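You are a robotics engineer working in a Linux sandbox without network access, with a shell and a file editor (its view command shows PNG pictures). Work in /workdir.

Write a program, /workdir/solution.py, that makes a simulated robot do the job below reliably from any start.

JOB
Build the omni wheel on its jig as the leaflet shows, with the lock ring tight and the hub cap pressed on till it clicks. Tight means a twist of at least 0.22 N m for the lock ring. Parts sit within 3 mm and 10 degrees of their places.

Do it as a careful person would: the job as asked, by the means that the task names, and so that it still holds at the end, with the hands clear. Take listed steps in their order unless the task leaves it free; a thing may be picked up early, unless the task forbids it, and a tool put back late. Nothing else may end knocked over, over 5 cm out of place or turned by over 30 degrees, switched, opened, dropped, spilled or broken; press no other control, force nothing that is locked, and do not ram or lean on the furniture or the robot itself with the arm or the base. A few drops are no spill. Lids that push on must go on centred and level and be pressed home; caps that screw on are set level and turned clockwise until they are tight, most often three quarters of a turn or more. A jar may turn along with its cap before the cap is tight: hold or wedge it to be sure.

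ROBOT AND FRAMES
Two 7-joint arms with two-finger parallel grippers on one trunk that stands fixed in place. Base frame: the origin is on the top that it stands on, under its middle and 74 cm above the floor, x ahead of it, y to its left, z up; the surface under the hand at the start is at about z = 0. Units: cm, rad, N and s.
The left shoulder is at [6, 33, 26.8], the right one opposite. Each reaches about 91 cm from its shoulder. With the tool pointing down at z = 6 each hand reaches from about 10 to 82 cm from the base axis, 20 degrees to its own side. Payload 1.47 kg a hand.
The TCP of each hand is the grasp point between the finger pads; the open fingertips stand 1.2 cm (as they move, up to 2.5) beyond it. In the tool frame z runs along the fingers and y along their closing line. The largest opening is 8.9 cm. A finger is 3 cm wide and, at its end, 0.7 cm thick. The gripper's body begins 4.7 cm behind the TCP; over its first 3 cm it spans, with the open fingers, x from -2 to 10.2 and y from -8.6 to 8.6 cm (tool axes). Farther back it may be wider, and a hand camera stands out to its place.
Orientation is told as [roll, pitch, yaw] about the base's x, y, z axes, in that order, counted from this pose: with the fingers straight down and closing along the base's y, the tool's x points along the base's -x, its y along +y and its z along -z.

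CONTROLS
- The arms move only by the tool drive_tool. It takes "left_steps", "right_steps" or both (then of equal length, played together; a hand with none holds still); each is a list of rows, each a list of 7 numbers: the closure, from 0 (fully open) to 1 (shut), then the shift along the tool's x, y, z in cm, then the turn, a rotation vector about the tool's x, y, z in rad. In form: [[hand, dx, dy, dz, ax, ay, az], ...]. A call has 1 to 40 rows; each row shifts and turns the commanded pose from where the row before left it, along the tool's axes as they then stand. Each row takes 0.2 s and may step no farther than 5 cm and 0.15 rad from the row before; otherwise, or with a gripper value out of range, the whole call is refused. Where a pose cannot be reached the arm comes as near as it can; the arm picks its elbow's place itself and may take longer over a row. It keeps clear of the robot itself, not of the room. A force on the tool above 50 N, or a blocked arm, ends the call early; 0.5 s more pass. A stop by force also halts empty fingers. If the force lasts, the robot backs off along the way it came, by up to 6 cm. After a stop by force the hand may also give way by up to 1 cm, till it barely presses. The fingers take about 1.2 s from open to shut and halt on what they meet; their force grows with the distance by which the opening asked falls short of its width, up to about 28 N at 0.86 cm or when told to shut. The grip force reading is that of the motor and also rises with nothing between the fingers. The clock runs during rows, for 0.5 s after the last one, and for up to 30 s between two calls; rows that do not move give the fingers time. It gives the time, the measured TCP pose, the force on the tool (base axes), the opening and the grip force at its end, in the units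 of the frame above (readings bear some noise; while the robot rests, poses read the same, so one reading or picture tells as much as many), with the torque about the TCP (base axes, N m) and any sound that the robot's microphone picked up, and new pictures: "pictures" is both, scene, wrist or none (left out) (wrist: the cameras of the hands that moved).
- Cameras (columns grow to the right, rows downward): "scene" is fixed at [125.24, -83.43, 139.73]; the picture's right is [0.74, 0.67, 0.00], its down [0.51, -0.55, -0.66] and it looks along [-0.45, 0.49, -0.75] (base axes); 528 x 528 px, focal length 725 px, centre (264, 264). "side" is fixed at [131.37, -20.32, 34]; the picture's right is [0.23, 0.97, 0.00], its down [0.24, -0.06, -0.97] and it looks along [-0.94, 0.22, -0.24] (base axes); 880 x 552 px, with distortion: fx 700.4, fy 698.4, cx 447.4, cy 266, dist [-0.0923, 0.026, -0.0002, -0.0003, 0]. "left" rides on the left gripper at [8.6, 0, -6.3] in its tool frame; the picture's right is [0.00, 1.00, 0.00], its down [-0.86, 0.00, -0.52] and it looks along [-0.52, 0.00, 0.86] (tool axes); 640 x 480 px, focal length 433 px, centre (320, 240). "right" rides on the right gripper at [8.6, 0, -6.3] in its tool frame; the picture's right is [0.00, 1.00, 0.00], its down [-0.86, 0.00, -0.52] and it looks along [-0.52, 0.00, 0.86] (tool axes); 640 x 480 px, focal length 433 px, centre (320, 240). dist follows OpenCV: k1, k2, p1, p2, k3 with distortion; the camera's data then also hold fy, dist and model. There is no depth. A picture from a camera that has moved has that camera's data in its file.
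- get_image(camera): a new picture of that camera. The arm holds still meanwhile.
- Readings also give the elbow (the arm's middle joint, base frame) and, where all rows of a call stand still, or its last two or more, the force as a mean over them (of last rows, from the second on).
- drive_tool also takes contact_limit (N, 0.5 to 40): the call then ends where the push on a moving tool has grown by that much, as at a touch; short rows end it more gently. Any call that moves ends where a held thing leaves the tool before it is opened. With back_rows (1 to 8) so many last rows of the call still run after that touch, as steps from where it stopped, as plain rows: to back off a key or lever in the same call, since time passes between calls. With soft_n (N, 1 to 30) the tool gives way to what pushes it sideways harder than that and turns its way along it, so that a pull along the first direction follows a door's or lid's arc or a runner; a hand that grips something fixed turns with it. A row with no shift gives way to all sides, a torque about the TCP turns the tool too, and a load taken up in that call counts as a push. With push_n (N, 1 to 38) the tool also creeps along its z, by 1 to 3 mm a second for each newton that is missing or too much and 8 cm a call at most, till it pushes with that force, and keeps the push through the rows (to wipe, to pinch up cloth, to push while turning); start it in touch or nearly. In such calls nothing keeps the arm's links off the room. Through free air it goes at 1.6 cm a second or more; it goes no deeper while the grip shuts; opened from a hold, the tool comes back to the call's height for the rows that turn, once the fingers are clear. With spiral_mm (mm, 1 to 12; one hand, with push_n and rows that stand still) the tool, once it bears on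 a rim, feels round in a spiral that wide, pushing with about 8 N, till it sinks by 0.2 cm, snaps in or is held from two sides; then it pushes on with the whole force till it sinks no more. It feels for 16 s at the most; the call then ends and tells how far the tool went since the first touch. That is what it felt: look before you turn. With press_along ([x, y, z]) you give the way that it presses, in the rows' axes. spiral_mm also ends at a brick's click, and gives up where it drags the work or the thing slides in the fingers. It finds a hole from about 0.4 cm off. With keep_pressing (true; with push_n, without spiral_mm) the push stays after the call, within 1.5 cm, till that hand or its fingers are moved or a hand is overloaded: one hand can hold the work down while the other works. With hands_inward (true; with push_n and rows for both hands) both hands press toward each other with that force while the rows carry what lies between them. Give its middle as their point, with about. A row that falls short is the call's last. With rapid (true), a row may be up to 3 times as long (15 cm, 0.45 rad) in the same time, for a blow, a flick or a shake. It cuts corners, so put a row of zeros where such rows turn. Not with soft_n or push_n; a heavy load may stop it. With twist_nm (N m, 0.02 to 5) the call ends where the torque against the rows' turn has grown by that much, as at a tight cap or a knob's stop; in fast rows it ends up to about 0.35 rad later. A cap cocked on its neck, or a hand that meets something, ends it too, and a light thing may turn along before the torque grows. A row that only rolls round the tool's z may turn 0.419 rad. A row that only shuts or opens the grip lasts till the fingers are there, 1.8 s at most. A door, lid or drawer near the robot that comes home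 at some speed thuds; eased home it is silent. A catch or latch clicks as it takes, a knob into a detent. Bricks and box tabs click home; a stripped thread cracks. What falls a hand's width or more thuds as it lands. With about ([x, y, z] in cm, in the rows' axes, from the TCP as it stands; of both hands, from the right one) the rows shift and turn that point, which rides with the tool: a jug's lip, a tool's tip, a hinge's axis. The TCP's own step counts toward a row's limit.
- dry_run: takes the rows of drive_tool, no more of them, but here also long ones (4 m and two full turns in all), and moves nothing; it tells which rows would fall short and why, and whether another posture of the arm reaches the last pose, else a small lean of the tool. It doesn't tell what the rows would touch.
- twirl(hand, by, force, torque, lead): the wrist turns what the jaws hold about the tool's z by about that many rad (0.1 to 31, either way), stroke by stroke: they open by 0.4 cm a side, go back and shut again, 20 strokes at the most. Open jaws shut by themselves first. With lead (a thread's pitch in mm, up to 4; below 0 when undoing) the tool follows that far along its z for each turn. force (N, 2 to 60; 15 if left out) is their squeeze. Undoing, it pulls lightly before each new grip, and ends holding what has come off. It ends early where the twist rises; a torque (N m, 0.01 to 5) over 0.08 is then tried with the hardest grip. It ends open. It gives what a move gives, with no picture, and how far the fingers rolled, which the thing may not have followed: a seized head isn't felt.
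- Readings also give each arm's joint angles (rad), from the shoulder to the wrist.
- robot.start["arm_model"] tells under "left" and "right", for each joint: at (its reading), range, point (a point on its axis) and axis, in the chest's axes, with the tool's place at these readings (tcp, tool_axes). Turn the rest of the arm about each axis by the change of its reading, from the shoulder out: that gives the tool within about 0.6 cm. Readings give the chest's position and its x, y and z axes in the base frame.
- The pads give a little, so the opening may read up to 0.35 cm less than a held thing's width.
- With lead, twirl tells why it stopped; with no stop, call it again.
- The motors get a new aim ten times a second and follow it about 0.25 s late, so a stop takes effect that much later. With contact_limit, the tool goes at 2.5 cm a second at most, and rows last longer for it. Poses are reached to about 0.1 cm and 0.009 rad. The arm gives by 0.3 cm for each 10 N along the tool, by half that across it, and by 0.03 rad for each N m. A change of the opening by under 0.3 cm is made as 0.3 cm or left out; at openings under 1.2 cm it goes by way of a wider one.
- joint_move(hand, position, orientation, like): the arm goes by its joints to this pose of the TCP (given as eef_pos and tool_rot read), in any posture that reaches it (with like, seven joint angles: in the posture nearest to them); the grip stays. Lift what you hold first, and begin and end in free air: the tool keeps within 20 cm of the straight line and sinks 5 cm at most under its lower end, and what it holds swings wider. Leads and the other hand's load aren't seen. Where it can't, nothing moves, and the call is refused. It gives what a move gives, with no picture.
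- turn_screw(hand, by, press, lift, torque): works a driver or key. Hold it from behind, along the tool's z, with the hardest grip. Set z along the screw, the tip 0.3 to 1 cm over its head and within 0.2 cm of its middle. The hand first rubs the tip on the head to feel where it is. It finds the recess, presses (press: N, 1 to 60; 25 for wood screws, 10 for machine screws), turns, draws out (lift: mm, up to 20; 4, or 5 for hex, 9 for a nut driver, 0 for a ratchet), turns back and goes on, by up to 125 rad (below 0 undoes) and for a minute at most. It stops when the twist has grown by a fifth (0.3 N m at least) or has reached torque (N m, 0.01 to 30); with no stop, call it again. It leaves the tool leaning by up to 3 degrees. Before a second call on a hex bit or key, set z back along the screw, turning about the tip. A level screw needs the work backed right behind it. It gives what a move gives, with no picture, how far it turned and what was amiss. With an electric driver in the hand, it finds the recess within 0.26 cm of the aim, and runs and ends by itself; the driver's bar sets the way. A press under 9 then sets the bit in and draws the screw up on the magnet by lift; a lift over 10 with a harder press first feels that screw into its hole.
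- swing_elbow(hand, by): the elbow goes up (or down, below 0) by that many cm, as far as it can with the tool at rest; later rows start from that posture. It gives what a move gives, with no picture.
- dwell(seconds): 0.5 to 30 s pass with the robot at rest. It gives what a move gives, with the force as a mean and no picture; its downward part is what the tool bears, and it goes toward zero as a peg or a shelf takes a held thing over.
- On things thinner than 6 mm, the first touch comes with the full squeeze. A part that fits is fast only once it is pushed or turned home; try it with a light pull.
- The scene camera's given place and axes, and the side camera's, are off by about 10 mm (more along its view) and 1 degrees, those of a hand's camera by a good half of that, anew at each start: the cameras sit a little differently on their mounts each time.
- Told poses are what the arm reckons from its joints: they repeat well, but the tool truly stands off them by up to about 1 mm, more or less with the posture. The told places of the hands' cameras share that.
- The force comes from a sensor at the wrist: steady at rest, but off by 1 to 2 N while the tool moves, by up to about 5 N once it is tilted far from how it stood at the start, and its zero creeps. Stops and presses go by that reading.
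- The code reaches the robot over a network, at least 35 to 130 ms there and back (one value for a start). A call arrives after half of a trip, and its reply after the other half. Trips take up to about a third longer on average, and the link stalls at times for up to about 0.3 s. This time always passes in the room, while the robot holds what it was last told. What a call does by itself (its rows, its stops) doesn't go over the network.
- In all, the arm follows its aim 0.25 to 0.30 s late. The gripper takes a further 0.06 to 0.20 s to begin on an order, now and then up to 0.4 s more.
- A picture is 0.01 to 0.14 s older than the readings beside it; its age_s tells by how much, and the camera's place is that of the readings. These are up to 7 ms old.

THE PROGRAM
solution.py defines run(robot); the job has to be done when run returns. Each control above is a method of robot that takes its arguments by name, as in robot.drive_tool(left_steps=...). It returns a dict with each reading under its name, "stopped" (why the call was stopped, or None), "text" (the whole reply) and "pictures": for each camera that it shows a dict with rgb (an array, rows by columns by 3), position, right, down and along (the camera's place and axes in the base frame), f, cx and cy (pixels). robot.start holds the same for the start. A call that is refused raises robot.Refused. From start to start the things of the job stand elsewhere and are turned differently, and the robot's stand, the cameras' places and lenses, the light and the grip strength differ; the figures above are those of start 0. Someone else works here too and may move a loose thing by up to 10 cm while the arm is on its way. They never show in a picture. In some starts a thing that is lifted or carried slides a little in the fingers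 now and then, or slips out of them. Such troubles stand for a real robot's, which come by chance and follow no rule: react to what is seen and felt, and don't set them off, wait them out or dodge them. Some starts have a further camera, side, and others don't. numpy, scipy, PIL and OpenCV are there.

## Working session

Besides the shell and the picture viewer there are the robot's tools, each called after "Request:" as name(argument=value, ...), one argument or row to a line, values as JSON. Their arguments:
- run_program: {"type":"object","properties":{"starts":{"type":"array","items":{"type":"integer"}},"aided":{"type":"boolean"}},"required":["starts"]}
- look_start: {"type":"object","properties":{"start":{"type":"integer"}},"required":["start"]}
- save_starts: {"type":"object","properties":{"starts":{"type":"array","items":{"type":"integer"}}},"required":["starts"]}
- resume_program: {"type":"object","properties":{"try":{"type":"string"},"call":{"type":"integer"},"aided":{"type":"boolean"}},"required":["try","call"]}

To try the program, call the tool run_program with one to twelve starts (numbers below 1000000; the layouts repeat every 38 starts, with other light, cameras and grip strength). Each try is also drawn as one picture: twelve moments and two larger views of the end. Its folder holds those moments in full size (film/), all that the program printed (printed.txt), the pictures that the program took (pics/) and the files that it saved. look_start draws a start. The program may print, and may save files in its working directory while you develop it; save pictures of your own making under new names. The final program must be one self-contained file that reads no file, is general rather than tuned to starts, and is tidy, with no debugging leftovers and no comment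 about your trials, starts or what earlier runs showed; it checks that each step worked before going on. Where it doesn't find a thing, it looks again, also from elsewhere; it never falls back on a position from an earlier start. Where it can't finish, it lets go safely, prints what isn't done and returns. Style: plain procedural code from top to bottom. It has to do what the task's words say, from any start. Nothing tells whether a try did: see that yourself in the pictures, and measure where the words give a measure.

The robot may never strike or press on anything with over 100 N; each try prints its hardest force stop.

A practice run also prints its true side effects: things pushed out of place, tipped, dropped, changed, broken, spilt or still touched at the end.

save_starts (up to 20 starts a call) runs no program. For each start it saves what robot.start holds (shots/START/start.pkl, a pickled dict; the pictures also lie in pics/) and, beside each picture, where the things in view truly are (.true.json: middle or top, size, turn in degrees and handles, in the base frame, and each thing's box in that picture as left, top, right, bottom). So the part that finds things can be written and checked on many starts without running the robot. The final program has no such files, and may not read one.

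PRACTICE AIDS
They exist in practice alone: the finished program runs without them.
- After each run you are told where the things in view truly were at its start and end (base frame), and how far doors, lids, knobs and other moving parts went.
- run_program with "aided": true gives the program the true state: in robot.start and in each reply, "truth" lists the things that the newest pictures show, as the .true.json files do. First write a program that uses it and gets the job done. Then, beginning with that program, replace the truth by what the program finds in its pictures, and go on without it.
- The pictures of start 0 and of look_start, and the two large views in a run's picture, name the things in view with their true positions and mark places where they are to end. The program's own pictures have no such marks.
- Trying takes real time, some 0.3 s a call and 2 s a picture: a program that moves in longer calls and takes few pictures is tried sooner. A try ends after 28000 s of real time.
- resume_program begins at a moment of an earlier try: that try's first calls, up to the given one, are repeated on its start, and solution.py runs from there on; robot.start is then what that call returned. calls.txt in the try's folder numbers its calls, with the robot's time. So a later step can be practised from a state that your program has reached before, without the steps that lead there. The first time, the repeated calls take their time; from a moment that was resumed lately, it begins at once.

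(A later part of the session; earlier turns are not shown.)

View /tmp/a.png

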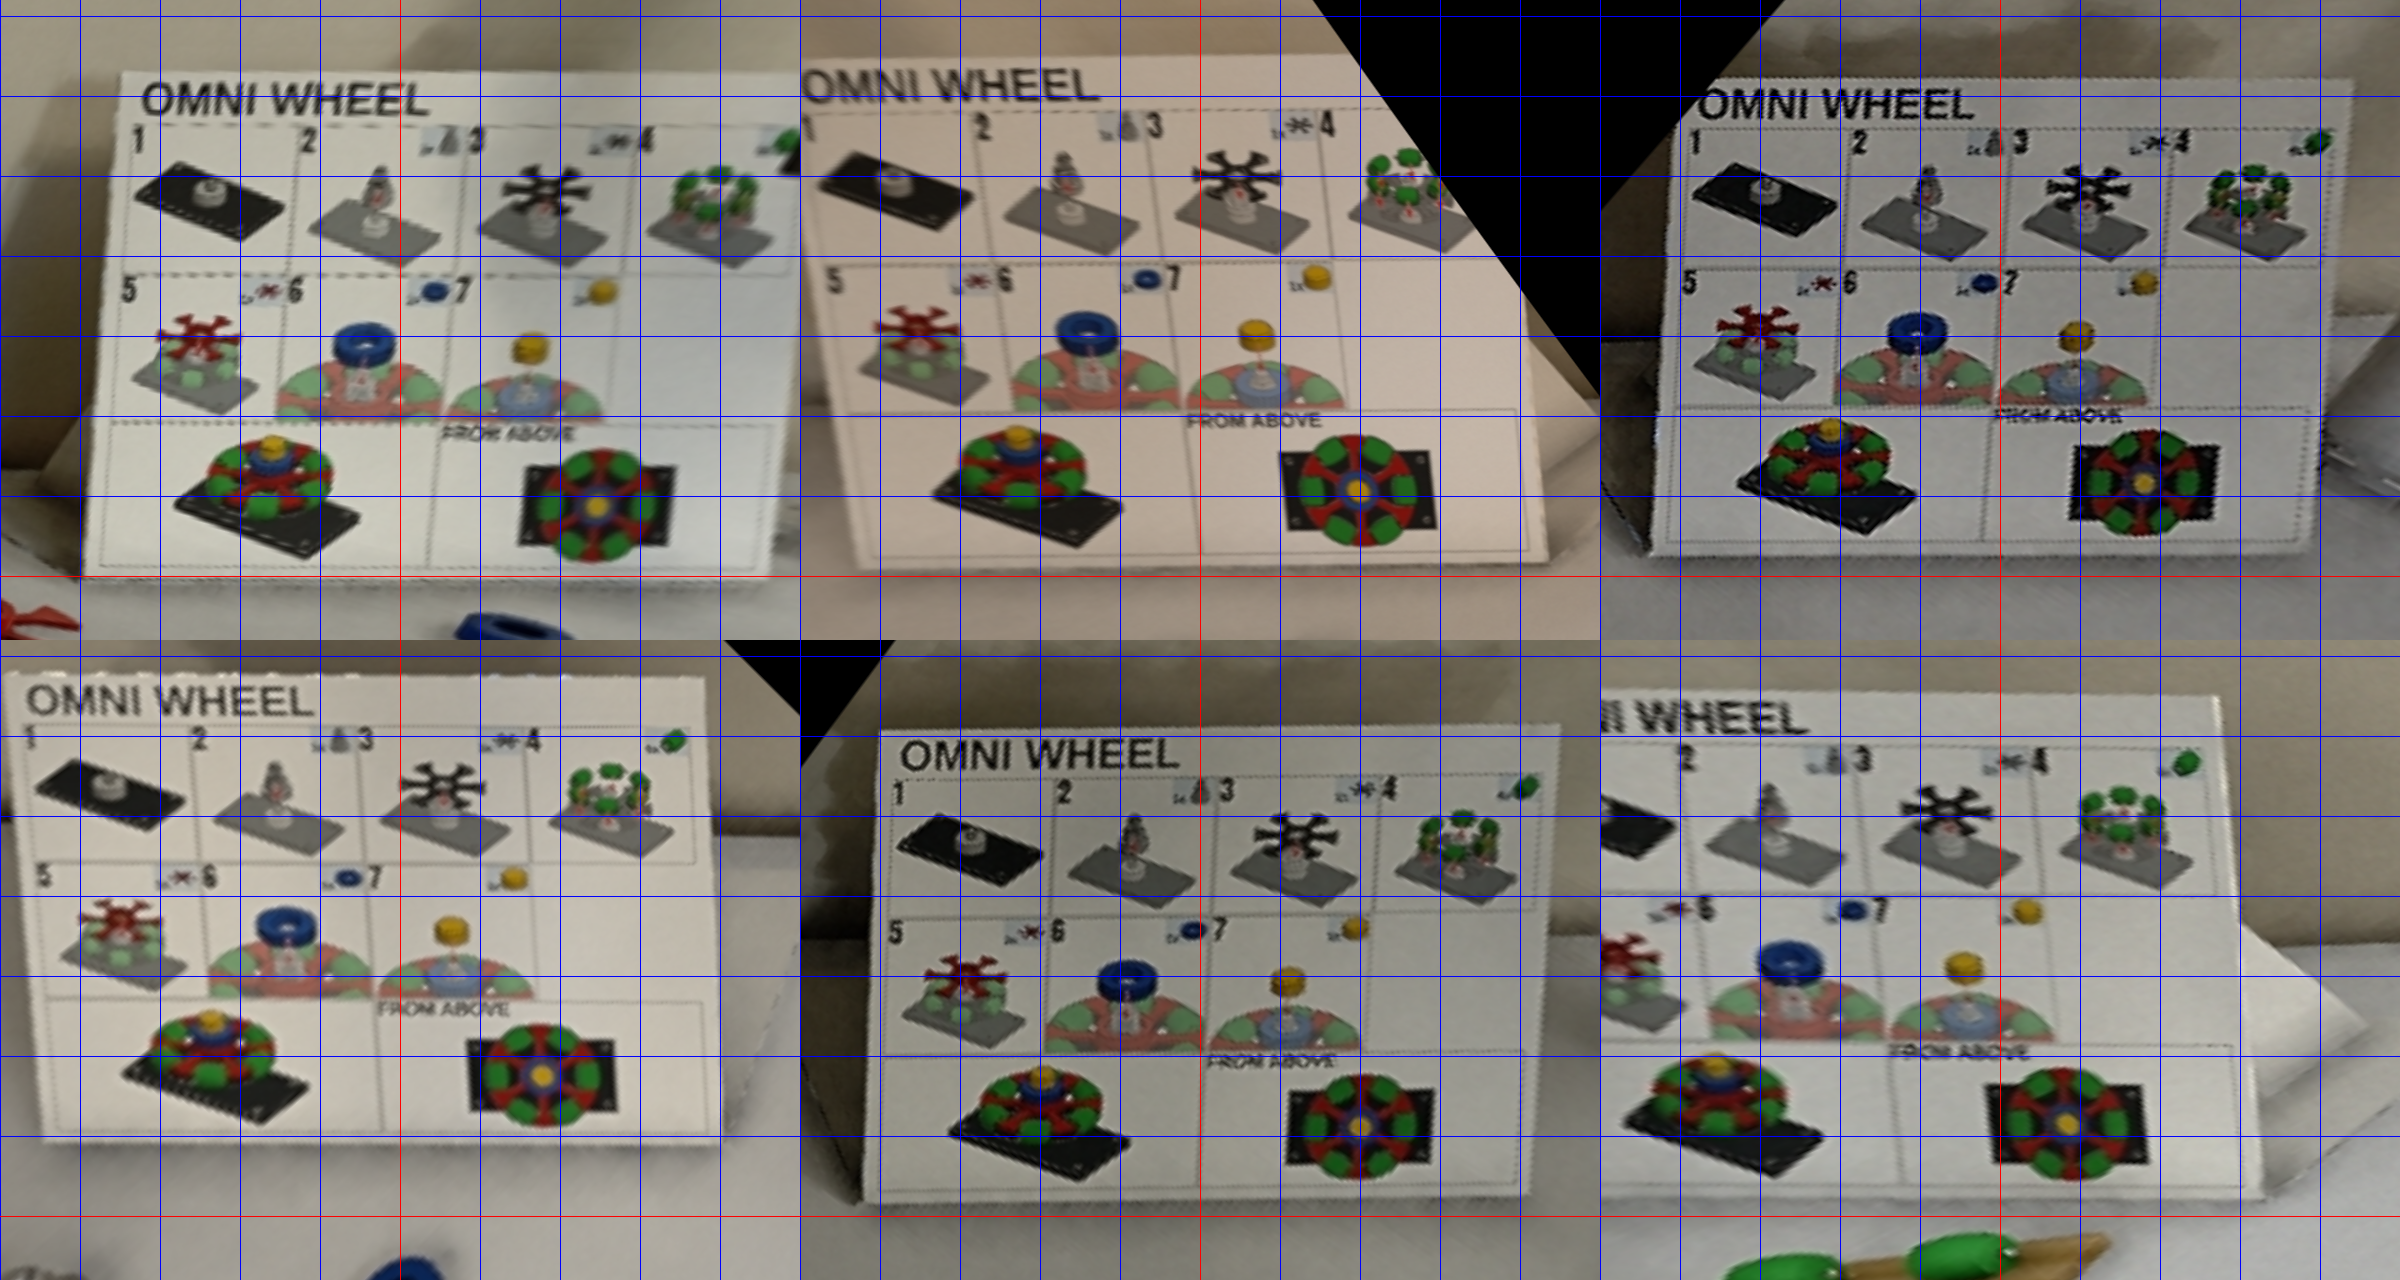

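```bash
cd /workdir && ls && cat src/a_head.py src/b_shapes.py src/c_vision.py
```

```text
c0.npy
c1.npy
cal0.py
dev.py
devrun.py
dimfit.py
ov.py
pics
runs
sheet.py
shots
solution.py
src
start0
t1.py
t2.py
t3.py
t4.py
t5.py
xlib.py
"""Builds the omni wheel on its jig: hub, grooved plate, six rollers, cover plate, lock ring, hub cap.

Lengths are in cm and angles in rad. A pose is a 4 x 4 matrix in the base frame.
"""
import contextlib

import cv2
import numpy as np
from scipy.sparse.csgraph import dijkstra
from scipy.spatial.distance import cdist
from scipy.spatial.transform import Rotation

HANDS = ("left", "right")
SIXTH = np.pi / 3


class Trouble(Exception):
    """A step did not work out."""


# ---------------------------------------------------------------- poses

def spin(axis, angle):
    """Rotation matrices about x, y or z (axis 0, 1, 2) for one angle or an array of them."""
    angle = np.asarray(angle, float)
    i, j = (axis + 1) % 3, (axis + 2) % 3
    m = np.zeros(angle.shape + (3, 3))
    m[..., axis, axis] = 1
    m[..., i, i] = m[..., j, j] = np.cos(angle)
    m[..., j, i] = np.sin(angle)
    m[..., i, j] = -np.sin(angle)
    return m


def frame(position=(0, 0, 0), rotation=np.eye(3)):
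    pose = np.eye(4)
    pose[:3, :3], pose[:3, 3] = rotation, position
    return pose


def shift(x=0.0, y=0.0, z=0.0, yaw=0.0):
    return frame((x, y, z), spin(2, yaw))


def nudge(six):
    return frame(six[:3], Rotation.from_rotvec(six[3:6]).as_matrix())


def between(a, b):
    """Shift and rotation vector that lead from pose a to pose b, in the axes of a."""
    step = np.linalg.inv(a) @ b
    return np.r_[step[:3, 3], Rotation.from_matrix(step[:3, :3]).as_rotvec()]


def apply(pose, points):
    return np.asarray(points, float) @ pose[:3, :3].T + pose[:3, 3]


def heading(pose):
    return np.arctan2(pose[1, 0], pose[0, 0])


def wrap(angle, period=2 * np.pi):
    return (angle + period / 2) % period - period / 2


def apart(a, b):
    return np.linalg.norm(a[:2, 3] - b[:2, 3])


DOWN = frame(rotation=np.diag([-1.0, 1.0, -1.0]))


# ---------------------------------------------------------------- shapes, each a list of convex pieces from the top down

def turned(profile, sides=48, x=0.0, y=0.0):
    """Corner points of a round or hexagonal body; the profile lists (distance to the flats, height)."""
    a = (np.arange(sides) + 0.5) * 2 * np.pi / sides
    k = 1 / np.cos(np.pi / sides)
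    return np.vstack([np.c_[x + k * r * np.cos(a), y + k * r * np.sin(a), np.full(sides, z)] for r, z in profile])


def slab(corners, low, high):
    return np.array([(x, y, z) for z in (low, high) for x, y in corners], float)


def oblong(half_x, half_y, low, high):
    return slab([(-half_x, -half_y), (half_x, -half_y), (half_x, half_y), (-half_x, half_y)], low, high)


def spoked(height):
    """A plate with a hexagonal hole and six spokes; a roller's bay lies along x."""
    rim = [(6.355 * np.sin(a), 6.355 * np.cos(a)) for a in np.linspace(-0.232, 0.232, 5)]
    sector = [slab(rim + [(0.43, 4.38), (-0.43, 4.38)], 0, height),
              slab([(-0.42, 2.3), (0.42, 2.3), (0.43, 4.5), (-0.43, 4.5)], 0, height),
              slab([(1.46, -0.843), (2.4, -1.386), (2.4, 1.386), (1.46, 0.843)], 0, height)]
    return [piece @ spin(2, k * SIXTH) for k in range(6) for piece in sector]


JIG_SEAT, JIG_POST = 2.5, 3.8
JIG_HALF = (8.49, 4.47)
SCREWS = [(x, y) for x in (-7.44, 7.44) for y in (-3.42, 3.42)]
FLANGE, PLATE_THICK, COVER_THICK, COVER_HIGH, HUB_HIGH = 1.2, 0.9, 0.4, 1.4, 5.6
RING_HIGH, CAP_HIGH = 1.1, 1.5
ROLLER_R, ROLLER_ORBIT, ROLLER_AXIS, BOARD_TOP = 1.35, 5.2, 0.6, 1.0
BARREL = [(1.33 - 0.098 * z * z, z) for z in np.linspace(-1.63, 1.63, 9)]

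SHAPES = {
    "jig": [turned([(0.425, 1.03)], 24, x, y) for x, y in SCREWS] + [turned([(2.04, 2.36)]), oblong(*JIG_HALF, 0, 0.82)],
    "hub": [turned([(0.575, HUB_HIGH)]), turned([(0.7, 4.89), (0.7, 5.35), (0.575, HUB_HIGH)]),
            turned([(1.095, 3.44), (1.095, 4.66), (0.96, 4.89)]),
            turned([(1.41, 3.09), (1.15, 3.44)], 6), turned([(1.41, FLANGE), (1.41, 3.09)], 6),
            turned([(2.19, FLANGE)]), turned([(2.19, 0), (2.19, FLANGE)])],
    "grooved plate": spoked(PLATE_THICK),
    "cover plate": [piece for piece in spoked(COVER_THICK)] + [turned([(2.25, 0), (2.25, COVER_HIGH)])],
    "roller": [turned(BARREL, 32) @ spin(1, np.pi / 2)],
    "lock ring": [turned([(2.27, 0), (2.27, RING_HIGH)])],
    "hub cap": [turned([(1.4, 0), (1.4, 1.2), (1.3, 1.4), (1.1, CAP_HIGH)])],
}
COLOUR = {"jig": "black", "hub": "metal", "grooved plate": "black", "cover plate": "red", "roller": "green",
          "lock ring": "blue", "hub cap": "yellow"}
PERIOD = {"jig": np.pi, "hub": SIXTH, "grooved plate": SIXTH, "cover plate": SIXTH, "roller": np.pi,
          "lock ring": 0.0, "hub cap": 0.0}


def tip_reach(width):
    """How far the fingertips stand beyond the TCP at this opening."""
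    return 1.2 + np.sqrt(5.5 ** 2 - (width / 2 - 0.89) ** 2) - 4.2


def finger_shapes(width):
    tip = tip_reach(width)
    side = [(-0.03, 0.03), (0.75, 0.03), (1.2, -2.0), (3.2, -6.0), (-0.03, -6.0)]
    return [np.array([(x, s * (width / 2 + y), tip + z) for x in (-1.53, 1.53) for y, z in side]) for s in (-1, 1)]


# ---------------------------------------------------------------- pictures

MOUNT = {None: np.zeros(6), "left": np.zeros(6), "right": np.zeros(6)}  # how each camera sits off its told place
EDGE = {"red": 0.04, "green": 0.04, "blue": 0.04, "yellow": 0.04, "black": 0.04, "metal": 0.02}  # faintest edge that counts


def camera(shot):
    return shot["camera"] @ nudge(MOUNT[shot["hand"]])


def project(shot, points, pose=None):
    """Pixels of points given in the base frame; what is out of the lens's reach lands far outside the picture."""
    pose = camera(shot) if pose is None else pose
    local = (points - pose[:3, 3]) @ pose[:3, :3]
    xy = local[..., :2] / np.maximum(local[..., 2:], 0.5)
    r2 = np.minimum((xy ** 2).sum(-1, keepdims=True), 1.5)
    return xy * (1 + shot["dist"][0] * r2 + shot["dist"][1] * r2 ** 2) * shot["focal"] + shot["centre"]


def sample(image, uv, outside=0.0):
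    uv = np.clip(uv, -999, 9999).astype(np.float32)
    return cv2.remap(image, uv[..., 0], uv[..., 1], cv2.INTER_LINEAR, borderValue=outside)


def paint(mask, uv):
    corners = np.round(np.clip(uv, -4000, 4000) * 8).astype(np.int32)
    cv2.fillConvexPoly(mask, cv2.convexHull(corners), 1, shift=3)


def tint(shot, colour):
    """How much each pixel looks like this colour, judged against the light grey table."""
    if colour not in shot:
        rgb = shot["rgb"].astype(np.float32)
        some = rgb[::4, ::4].reshape(-1, 3) + 1
        pale = some[some.min(1) / some.max(1) >= np.percentile(some.min(1) / some.max(1), 40)]
        pale = pale[pale.sum(1) >= 0.6 * np.percentile(pale.sum(1), 90)]
        r, g, b = np.moveaxis(cv2.GaussianBlur(rgb, (0, 0), 0.7) / np.median(pale, 0), 2, 0)
        grey = 0.3 * r + 0.5 * g + 0.2 * b
        shot["red"] = (r - np.maximum(g, b)) / (r + 0.15)
        shot["green"] = (g - np.maximum(r, b)) / (g + 0.15)
        shot["blue"] = (b - np.maximum(r, 0.8 * g)) / (b + 0.15)
        shot["yellow"] = (np.minimum(r, 1.2 * g) - b) / (np.minimum(r, 1.2 * g) + 0.15)
        shot["black"] = -np.log(grey + 0.25)
        shot["metal"] = grey
    return shot[colour]


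def outline(shot, kind, pose, screens=()):
    """Points on the part's visible edges (in its own frame) and the outward normals there (in the picture)."""
    eye = camera(shot)
    layered = kind in ("jig", "hub")
    hidden, body = shot["hidden"].copy(), np.zeros_like(shot["hidden"])
    for screen in screens:
        paint(hidden, project(shot, screen, eye))
    flat = [project(shot, apply(pose, piece), eye) for piece in SHAPES[kind]]
    if not layered:
        for uv in flat:
            paint(body, uv)
    points, normals = [], []
    for piece, uv in zip(SHAPES[kind], flat):
        a = cv2.convexHull(uv.astype(np.float32), returnPoints=False).ravel()
        b = np.roll(a, -1)
        length = np.linalg.norm(uv[b] - uv[a], axis=1) + 1e-9
        ends = np.cumsum(length)
        at = np.arange(1.0, ends[-1], max(3.0, ends[-1] / 200))
        i = np.searchsorted(ends, at)
        t = 1 - ((ends[i] - at) / length[i])[:, None]
        here = uv[a[i]] + t * (uv[b[i]] - uv[a[i]])
        out = ((uv[b] - uv[a]) / length[:, None])[i] @ [[0, -1], [1, 0]]
        out *= np.sign(((here - uv[a].mean(0)) * out).sum(1))[:, None]
        if len(at):
            near = here[:, None] + out[:, None] * np.array([-3, 0, 2, 3.5])[:, None]
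            seen = (sample(hidden, near, 1).max(1) == 0) & (sample(body, near)[:, 0 if layered else 2:].max(1) == 0)
            points.append((piece[a[i]] + t * (piece[b[i]] - piece[a[i]]))[seen])
            normals.append(out[seen])
        if layered:
            paint(body, uv)
    return np.vstack(points + [np.zeros((0, 3))]), np.vstack(normals + [np.zeros((0, 2))])


def edges(shot, kind, pose, span, screens=()):
    """For each outline point: where the picture's edge lies within span pixels of it, and whether there is one."""
    points, normals = outline(shot, kind, pose, screens)
    if len(points) == 0:
        return points, normals, np.zeros((0, 2)), np.zeros(0, bool)
    here = project(shot, apply(pose, points))
    steps = np.arange(-span - 1, span + 1.1, 0.5)
    line = here[:, None] + normals[:, None] * steps[:, None]
    along = (normals @ [[0, 1], [-1, 0]])[:, None]
    image = tint(shot, COLOUR[kind])
    profile = sum(sample(image, line + k * along) for k in (-1, 0, 1)) / 3
    slope = profile[:, :-2] - profile[:, 2:]
    if kind in ("jig", "hub"):
        slope = np.abs(slope)
    slope[sample(shot["hidden"], line[:, 1:-1], 1) > 0] = 0
    peak = (slope[:, 1:-1] >= slope[:, :-2]) & (slope[:, 1:-1] >= slope[:, 2:])
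    k = np.argmax(peak * slope[:, 1:-1] * np.exp(-(steps[2:-2] / span) ** 2), 1) + 1
    low, top, high = (slope[np.arange(len(k)), k + d] for d in (-1, 0, 1))
    fine = np.clip((high - low) / np.maximum(2 * (2 * top - low - high), 1e-6), -0.5, 0.5)
    found = peak.any(1) & (top > EDGE[COLOUR[kind]])
    return points, normals, here + normals * (steps[k + 1] + 0.5 * fine)[:, None], found


def fit(shots, kind, pose, slack, screens=(), spans=(8, 5, 3, 2.5), mount=False):
    """Lays the part's outline on the pictures' edges. Gives the pose and the share of the outline that agrees.

    slack is how far the pose may be off in each of its six freedoms; with mount, the camera's seat is fitted too.
    """
    hand = shots[0]["hand"]
    scale = np.r_[slack, np.array([0.6, 0.6, 0.6, 0.02, 0.02, 0.02]) * mount]
    free = np.flatnonzero(scale)
    value, seat = np.zeros(12), MOUNT[hand].copy()
    for span in spans:
        seen = [edges(shot, kind, pose @ nudge(value), span, screens) for shot in shots]
        found = np.concatenate([s[3] for s in seen])
        if found.sum() < 12:
            return pose, 0.0

        def misses(v):
            at, off = pose @ nudge(v), nudge(seat + v[6:])
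            return np.concatenate([((project(shot, apply(at, p), shot["camera"] @ off) - target) * n).sum(1)
                                   for shot, (p, n, target, _) in zip(shots, seen)])

        miss = misses(value)
        jacobian = np.stack([(misses(value + 1e-4 * np.eye(12)[i]) - miss) / 1e-4 for i in free], 1) * scale[free]
        step = np.zeros(len(free))
        for _ in range(6):
            weight = found / (1 + ((miss + jacobian @ step) / (0.25 * span)) ** 2)
            step = -np.linalg.solve(jacobian.T * weight @ jacobian + np.eye(len(free)),
                                    jacobian.T * weight @ miss + value[free] / scale[free])
        value[free] += step * scale[free]
        MOUNT[hand] = seat + value[6:]
    return pose @ nudge(value), float(np.mean(found & (np.abs(misses(value)) < 1.2)))


def snap(shot, kind, pose, reach, turn, screens=()):
    """The pose within this reach and turn at which the part's outline covers the most edges."""
    image = cv2.GaussianBlur(tint(shot, COLOUR[kind]), (0, 0), 1.2)
    slopes = [cv2.Sobel(image, cv2.CV_32F, *d, scale=1 / 8) for d in ((1, 0), (0, 1))]
    steps = np.arange(-reach, reach + 1e-6, 0.1)
    moves = np.stack(np.meshgrid(steps, steps, [0.0]), -1).reshape(-1, 3)
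    best = (-1.0, pose)
    for angle in np.arange(-turn, turn + 1e-6, 0.04):
        at = pose @ shift(yaw=angle)
        points, normals = (x[::2] for x in outline(shot, kind, at, screens))
        if len(points) < 10:
            continue
        uv = project(shot, apply(at, points) + moves[:, None])
        slope = -(sample(slopes[0], uv) * normals[:, 0] + sample(slopes[1], uv) * normals[:, 1])
        slope = np.abs(slope) if kind in ("jig", "hub") else slope
        score = np.clip(slope / EDGE[COLOUR[kind]], 0, 1.5).mean(1)
        if score.max() > best[0]:
            best = (score.max(), shift(*moves[score.argmax()]) @ at)
    return best[1]
```

```bash
cd /workdir && cat src/d_arms.py src/e_moves.py
```

```text
# ---------------------------------------------------------------- the arms and what they must keep clear of

SIDE = {"left": -1.0, "right": 1.0}  # the left arm is the mirror image of the right one
OTHER = {"left": "right", "right": "left"}
SHOULDER = np.array([6.0, -33.0, 26.8])
UPPER, FORE, WRIST = np.array([5.25, 0, 29.3]), np.array([-7.75, 0, 34.25]), np.array([-7.6, 0, 24.68])
LIMITS = np.array([(-3.05, 3.05), (-2.02, 2.05), (-3.05, 3.05), (-0.05, 3.15), (-3.05, 3.05), (-1.65, 3.1), (-3.05, 3.05)])
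FLIP = np.diag([-1.0, -1.0, 1.0])
OPEN = 8.88
EYE = frame((8.6, 0, -6.3), spin(1, -0.543) @ spin(2, np.pi / 2))

# (link, from, to, radius); links 0 to 3 count from the shoulder, 4 and 5 from the elbow, 6 from the wrist, 7 from the TCP
LINKS = [(0, (0, 0, -23), (0, 0, -12), 5.2), (0, (-7, 0, -23), (-7, 0, -23), 3.2),
         (1, (0, 0, -8), (0, 0, 0), 5.2), (1, (0, 4, 0), (0, 4, 0), 5.2),
         (2, (0, 8, 0), (0, 7, 13), 5.2), (2, (0, 2, 14), (0, 0, 19), 5.0),
         (3, (1, 0, 23), (5.25, 0, 29.3), 5.0), (3, (5.25, 3, 29.3), (5.25, -4, 29.3), 5.0),
         (4, (0, -7, 0), (-7.75, -6, 10), 4.8), (4, (-7.75, -2, 11), (-7.75, 0, 17), 4.6),
         (5, (-7.75, 0, 20), (-7.75, -6.5, 25), 4.2), (5, (-7.75, -7, 26), (-7.75, -6.5, 34.25), 4.2),
         (5, (-7.75, 0, 34.25), (-7.75, 0, 34.25), 4.4),
         (6, (0, 3, 0), (-4, 1, 0), 4.4), (6, (-7.6, 0, -1), (-7.6, 0, 9), 4.3),
         (7, (0, 0, -12), (0, 0, -12), 4.4), (7, (0, -2.5, -8.3), (0, 2.5, -8.3), 3.6), (7, (-4.6, 0, -12), (-4.6, 0, -12), 2.9),
         (7, (5.5, 0, -11.5), (9.4, 0, -7.5), 2.2)]
MAST = [((0, 0, 1), (0, 0, 5), 5.0), ((-9, 0, 11), (5, 0, 10), 3.5), ((-1, 0, 10), (-16.5, 0, 70), 2.8),
        ((-16.5, 0, 73), (-9, 0, 80), 6.5)]

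NOW = {}  # the robot, its last reading, and for each hand its closure and what it holds
ROOM = {}  # name: faces of a convex obstacle, as rows of outward normal and offset


def beads(start, end, radius):
    """A row of balls (x, y, z, radius) that stands in for a capsule."""
    count = int(np.ceil(np.linalg.norm(np.subtract(end, start)) / radius)) + 1
    return np.c_[np.linspace(start, end, count), np.full(count, radius)]


ARM_BALLS = np.vstack([beads(*link[1:]) for link in LINKS])
ARM_LINK = np.concatenate([np.full(len(beads(*link[1:])), link[0]) for link in LINKS])
MAST_BALLS = np.vstack([beads(*part) for part in MAST])


def mirror(hand):
    return np.diag([1.0, SIDE[hand], 1.0])


def chain(q):
    """Axes and origins of the right arm's links for rows of joint angles; the last of them is the tool."""
    axes = [np.broadcast_to(np.eye(3), (len(q), 3, 3))]
    for joint in range(7):
        axes.append(axes[-1] @ spin(1 if joint % 2 else 2, q[:, joint]))
    axes[7] = axes[7] @ FLIP
    shoulder = np.broadcast_to(SHOULDER, (len(q), 3))
    elbow = shoulder + axes[3] @ UPPER
    wrist = elbow + axes[4] @ FORE
    return np.stack(axes, 1), np.stack([shoulder] * 4 + [elbow] * 2 + [wrist, wrist + axes[6] @ WRIST], 1)


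def tool_at(hand, q):
    axes, origins = chain(np.array([q]))
    return frame(mirror(hand) @ origins[0, 7], mirror(hand) @ axes[0, 7] @ mirror(hand))


def arm_balls(hand, q, extra=np.zeros((0, 4))):
    """The arm's balls for rows of joint angles; extra balls ride with the tool."""
    axes, origins = chain(np.atleast_2d(q))
    balls = np.vstack([ARM_BALLS, extra * [1, SIDE[hand], 1, 1]])
    link = np.r_[ARM_LINK, np.full(len(extra), 7)]
    centres = (np.einsum("nbij,bj->nbi", axes[:, link], balls[:, :3]) + origins[:, link]) @ mirror(hand)
    return centres, balls[:, 3], link


def solve(hand, pose, rolls):
    """Joint angles that reach the pose, nan where none do; rolls are turns of the last joint off its plainest angle."""
    tool = mirror(hand) @ pose[:3, :3] @ mirror(hand) @ FLIP
    reach = mirror(hand) @ pose[:3, 3] - SHOULDER
    seen = reach @ tool
    q7 = np.tile(wrap(rolls - np.arctan2(-seen[1], -seen[0])), 4)
    swing, lean = np.repeat([1, 1, -1, -1], len(rolls)), np.repeat([1, -1, 1, -1], len(rolls))
    r6 = tool @ spin(2, -q7)
    line = reach - r6 @ WRIST
    far = np.linalg.norm(line, axis=1)
    line /= far[:, None]
    with np.errstate(invalid="ignore", divide="ignore"):
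        bend = np.arccos((far ** 2 - UPPER @ UPPER - FORE @ FORE) / (2 * np.linalg.norm(UPPER) * np.linalg.norm(FORE)))
        q4 = bend + np.arctan2(UPPER[0], UPPER[2]) - np.arctan2(FORE[0], FORE[2])
        flat = UPPER + spin(1, q4) @ FORE
        slant = np.arctan2(flat[:, 0], flat[:, 2])
        skew = (line * r6[:, :, 1]).sum(1)
        across = (r6[:, :, 1] - skew[:, None] * line) / np.sqrt(1 - skew ** 2)[:, None]
        part = -skew / np.sqrt(1 - skew ** 2) / np.tan(q4 - slant)
        below = part[:, None] * across + (swing * np.sqrt(1 - part ** 2))[:, None] * np.cross(line, across)
    r3 = np.stack([below, np.cross(line, below), line], 2) @ spin(1, -slant)
    q2 = lean * np.arccos(np.clip(r3[:, 2, 2], -1, 1))
    q1 = np.arctan2(lean * r3[:, 1, 2], lean * r3[:, 0, 2])
    q3 = np.arctan2(lean * r3[:, 2, 1], -lean * r3[:, 2, 0])
    rest = np.swapaxes(r3 @ spin(1, q4), 1, 2) @ r6
    q5, q6 = np.arctan2(-rest[:, 0, 1], rest[:, 1, 1]), np.arctan2(-rest[:, 2, 0], rest[:, 2, 2])
    return np.c_[q1, q2, q3, q4, q5, q6, q7]


def block(pose, half_x, half_y, height):
    """Faces of a box that stands on the table."""
    normals = np.array([(1, 0, 0), (-1, 0, 0), (0, 1, 0), (0, -1, 0), (0, 0, 1)]) @ spin(2, heading(pose)).T
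    return np.c_[normals, normals[:, :2] @ pose[:2, 3] + [half_x, half_x, half_y, half_y, height]]


def drum(pose, radius, height):
    """Faces of an upright cylinder that stands on the table."""
    return np.vstack([block(pose @ shift(yaw=k * np.pi / 6), radius, radius, height) for k in range(3)])


def gap_to(faces, centres, radii):
    return ((centres @ faces[:, :3].T - faces[:, 3]).max(-1) - radii).min(-1)


def gap_between(centres, radii, balls):
    far = cdist(centres.reshape(-1, 3), balls[:, :3]) - balls[:, 3]
    return (far.min(1).reshape(centres.shape[:2]) - radii).min(1)


def joints(hand):
    return np.array(NOW["reading"][hand + "_joint angles"], float)


def standing(hand, q=None, links=7):
    centres, radii, link = arm_balls(hand, joints(hand) if q is None else q)
    return np.c_[centres[0], radii][link <= links]


def hand_balls(width, load=None):
    """Balls for the fingers at this opening and for a load, given as (kind, pose in the tool's frame)."""
    tip = tip_reach(width)
    balls = [(x, s * (width / 2 + r - 0.1), tip - back, r) for x in (-1.1, 0, 1.1) for s in (-1, 1)
             for back, r in ((0.45, 0.45), (1.4, 0.55), (2.8, 0.8))]
    balls += [(0, s * (width / 2 + out), tip - back, r) for s in (-1, 1) for out, back, r in ((1.3, 4.6, 1.5), (2.4, 6.4, 1.8))]
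    if load:
        corners = apply(load[1], np.vstack(SHAPES[load[0]]))
        ways = Rotation.random(20, random_state=0).apply((0, 0, 1))
        balls += [(*corner, 0.3) for corner in corners[np.unique((corners @ ways.T).argmax(0))]]
    return np.array(balls)


def leeway(hand, q, extra, ignore=(), floor=0.0, other_links=7):
    """By how much each row of joint angles clears the room and the robot, beyond the margins that are due."""
    centres, radii, link = arm_balls(hand, q, extra)
    moving = link >= 2
    body, size = centres[:, moving], radii[moving]
    gaps = [(body[..., 2] - size).min(1) - floor, gap_between(body, size, MAST_BALLS) - 0.8,
            gap_between(body, size, standing(OTHER[hand], links=other_links)) - 0.8]
    for name, faces in ROOM.items():
        if name not in ignore:
            gaps.append(gap_to(faces, body, size) - {"leaflet": 2.0, "wall": 0.0}.get(name, 0.2))
    for outer, inner in ((link >= 6, link <= 3), (link == 5, link <= 1)):
        far = np.linalg.norm(centres[:, outer, None] - centres[:, None, inner], axis=3)
        gaps.append((far - radii[outer, None] - radii[inner]).min((1, 2)) - 0.5)
    return np.min(gaps, 0)


def posture(hand, poses, extra, ignore=(), floor=0.0):
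    """The most comfortable way to reach all these poses: (cost, joint angles for each), or (inf, None)."""
    rolls = np.r_[np.arange(-8, 9) * 0.02, np.arange(0.2, 2 * np.pi - 0.19, 0.06)]
    q = np.stack([solve(hand, pose, rolls) for pose in poses], 1)
    inside = np.minimum(q - LIMITS[:, 0], LIMITS[:, 1] - q).min((1, 2))
    q = q[(inside > 0.06) & (np.abs(np.diff(q, axis=1)).max((1, 2), initial=0) < 1.2) & (q[..., 3].min(1) > 0.52)]
    if len(q) == 0:
        return np.inf, None
    inside = np.minimum(q - LIMITS[:, 0], LIMITS[:, 1] - q).min((1, 2))
    cost = (np.abs(q[..., 2]).max(1) + 0.5 * np.abs(q[..., 4]).max(1) + 4 * np.maximum(0.35 - inside, 0)
            + 3 * np.maximum(0.8 - q[..., 3].min(1), 0) + 3 * np.maximum(0.4 - q[..., 5].min(1), 0)
            + 0.06 * np.abs(q[:, 0] - joints(hand)).sum(1))
    order = np.argsort(cost)[:60]
    for some in (order[:4], order[4::2]):
        if len(some) == 0:
            break
        rows = q[some].reshape(-1, 7)
        gap = leeway(hand, rows, extra, ignore, floor, 0).reshape(len(some), -1).min(1)
        wide = leeway(hand, rows, extra[:0], set(ROOM) - {"leaflet", "wall"}, -9, 0).reshape(len(some), -1).min(1)
        total = np.where(gap > 0, cost[some] + 0.5 * np.maximum(3 - wide, 0), np.inf)
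        if total.min() < cost[order[0]] + 0.3:
            break
    return (total.min(), q[some[total.argmin()]]) if np.isfinite(total.min()) else (np.inf, None)


def route(hand, goal, extra):
    """Way points in joint space from where the arm is to the goal, clear of the room and the robot."""
    start = joints(hand)
    floor = HUB_HIGH + 0.7
    least = min(0.3, leeway(hand, np.array([start, goal]), extra, floor=floor).min() - 0.15)
    weights = np.array([1, 1.2, 0.7, 0.8, 0.4, 0.4, 0.15])
    dice = np.random.default_rng(0)

    def free(a, b):
        count = int(np.linalg.norm((b - a) * weights) / 0.025) + 2
        return leeway(hand, np.linspace(a, b, count), extra, floor=floor).min() >= least

    if free(start, goal):
        return [goal]
    for spread in (0.15, 0.35, 0.7):
        nodes = start + dice.uniform(-0.3, 1.3, (260, 1)).clip(0, 1) * (goal - start)
        nodes += dice.normal(0, spread, nodes.shape) * dice.uniform(0.3, 1, (260, 1))
        nodes[::3, 1], nodes[::3, 3] = dice.uniform(-0.7, 0.7, 87), dice.uniform(0.8, 2.3, 87)
        nodes[::3, 5] = np.pi - nodes[::3, 1] - nodes[::3, 3]
        nodes = nodes.clip(LIMITS[:, 0] + 0.1, LIMITS[:, 1] - 0.1)
        nodes = np.vstack([start, goal, nodes[leeway(hand, nodes, extra, floor=floor) > least + 0.5]])
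        length = cdist(nodes * weights, nodes * weights) + 0.2
        good = set()
        for _ in range(400):
            total, before = dijkstra(length, indices=1, return_predecessors=True)
            if not np.isfinite(total[0]):
                break
            path = [0]
            while path[-1] != 1:
                path.append(before[path[-1]])
            for a, b in zip(path, path[1:]):
                if (a, b) not in good and not free(nodes[a], nodes[b]):
                    length[a, b] = length[b, a] = 0
                    break
                good.add((a, b))
            else:
                return list(nodes[path[1:]])
    raise Trouble(f"no free way for the {hand} arm")


# ---------------------------------------------------------------- moving and looking

def order(control, **arguments):
    reply = getattr(NOW["robot"], control)(**arguments)
    NOW["reading"] = {**NOW["reading"], **reply}
    return reply


def tool(hand):
    reading = NOW["reading"]
    turn = Rotation.from_euler("xyz", reading[hand + "_tool_rot"]).as_matrix()
    return frame(reading[hand + "_eef_pos"], turn) @ DOWN


def opening(hand):
    return NOW["reading"][hand + "_grip_width"]


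def rows_to(hand, start, goal, pace):
    move = between(start, goal)
    count = int(max(1, np.ceil(np.linalg.norm(move[:3]) / pace), np.ceil(np.linalg.norm(move[3:]) / 0.13)))
    steps = [Rotation.from_rotvec(-move[3:] * k / count).apply(move[:3] / count) for k in range(count)]
    return [[float(x) for x in (NOW[hand]["closure"], *step, *move[3:] / count)] for step in steps]


def drive(hand, rows, **options):
    for first in range(0, len(rows), 40):
        if order("drive_tool", **{hand + "_steps": rows[first:first + 40]}, **options)["stopped"]:
            break
    return NOW["reading"]["stopped"]


def glide(hand, goal, pace=3.0, **options):
    """Moves the tool in a straight line; gives the reason if it was stopped."""
    return drive(hand, rows_to(hand, tool(hand), goal, pace), **options)


def set_jaws(hand, width):
    """Opens to this width; 0 shuts with the full force."""
    NOW[hand]["closure"] = float(np.clip(1 - width / OPEN, 0, 1))
    drive(hand, [[NOW[hand]["closure"]] + [0.0] * 6] * 2)


def follow(hand, goal):
    extra = hand_balls(opening(hand), NOW[hand]["load"])
    for point in route(hand, goal, extra):
        start = joints(hand)
        legs = int(np.abs(point - start)[:6].max() / 0.9) + 1
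        for q in np.linspace(start, point, legs + 1)[1:]:
            pose = tool_at(hand, q)
            angles = Rotation.from_matrix((pose @ DOWN)[:3, :3]).as_euler("xyz")
            try:
                order("joint_move", hand=hand, position=pose[:3, 3].tolist(), orientation=angles.tolist(), like=q.tolist())
            except NOW["robot"].Refused as refusal:
                raise Trouble(f"the {hand} arm can't go there: {refusal}")
            if NOW["reading"]["stopped"]:
                raise Trouble(NOW["reading"]["stopped"])


def make_room(hand, postures):
    """Folds the other arm away unless it is well clear of these postures."""
    other = OTHER[hand]
    centres, radii, _ = arm_balls(hand, postures, hand_balls(OPEN))

    def room(q):
        return gap_between(centres, radii, standing(other, q)[ARM_LINK >= 2]).min()

    if room(joints(other)) > 6:
        return
    folds = np.array([(q1, q2, 0, q4, 0, np.pi - q2 - q4, 1.6 * np.sign(joints(other)[6])) for q1 in np.arange(-2.4, 2.41, 0.2)
                      for q2, q4 in ((-0.45, 1.1), (-0.45, 1.75), (-0.1, 2.0), (0.2, 1.8))])
    folds = folds[leeway(other, folds, hand_balls(OPEN), floor=12) > 1]
    merit = np.array([min(room(q), 14) + 0.1 * min(apart(tool_at(other, q), tool_at(hand, postures[-1])), 70)
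                      - 1.5 * np.abs(q - joints(other))[:6].sum() for q in folds])
    for q in folds[np.argsort(-merit)[:8]]:
        if room(q) > room(joints(other)) + 1:
            with contextlib.suppress(Trouble):
                return follow(other, q)


def travel(hand, postures):
    """Goes to the first of these postures, with the other arm out of the way of them all."""
    make_room(hand, np.vstack([np.linspace(joints(hand), postures[0], 8), postures]))
    follow(hand, postures[0])


def shot_of(reading, name):
    picture = reading["pictures"][name]
    axes = Rotation.from_matrix(np.c_[picture["right"], picture["down"], picture["along"]]).as_matrix()
    shot = {"rgb": picture["rgb"], "camera": frame(picture["position"], axes), "hand": name if name in HANDS else None,
            "focal": np.array([picture["f"], picture.get("fy", picture["f"])]), "dist": picture.get("dist", (0, 0)),
            "centre": np.array([picture["cx"], picture["cy"]]) - 0.5,
            "hidden": np.zeros(picture["rgb"].shape[:2], np.uint8)}
    eye = camera(shot)
    balls = [MAST_BALLS, *(standing(hand, links=5 if hand == name else 7) for hand in HANDS)]
    balls = np.vstack(balls + [(*(SHOULDER * [1, SIDE[hand], 0]), 7.0) for hand in HANDS])
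    ring = turned([(1.0, 0.0)], 16)
    for ball in balls:
        sight = ball[:3] - eye[:3, 3]
        if sight @ eye[:3, 2] > max(ball[3], 0.45 * np.linalg.norm(sight)):
            facing = Rotation.align_vectors([sight], [(0, 0, 1)])[0]
            paint(shot["hidden"], project(shot, ball[:3] + facing.apply(ring * ball[3] * 1.1), eye))
    for hand in HANDS:
        for finger in finger_shapes(opening(hand)):
            corners = apply(tool(hand), finger)
            if ((corners - eye[:3, 3]) @ eye[:3, 2]).min() > 1:
                paint(shot["hidden"], project(shot, corners, eye))
    return shot


def look(name):
    order("dwell", seconds=0.5)
    return shot_of(order("get_image", camera=name), name)


def begin(robot):
    NOW.update(robot=robot, reading=robot.start, **{hand: {"closure": 0.0, "load": None} for hand in HANDS})
```

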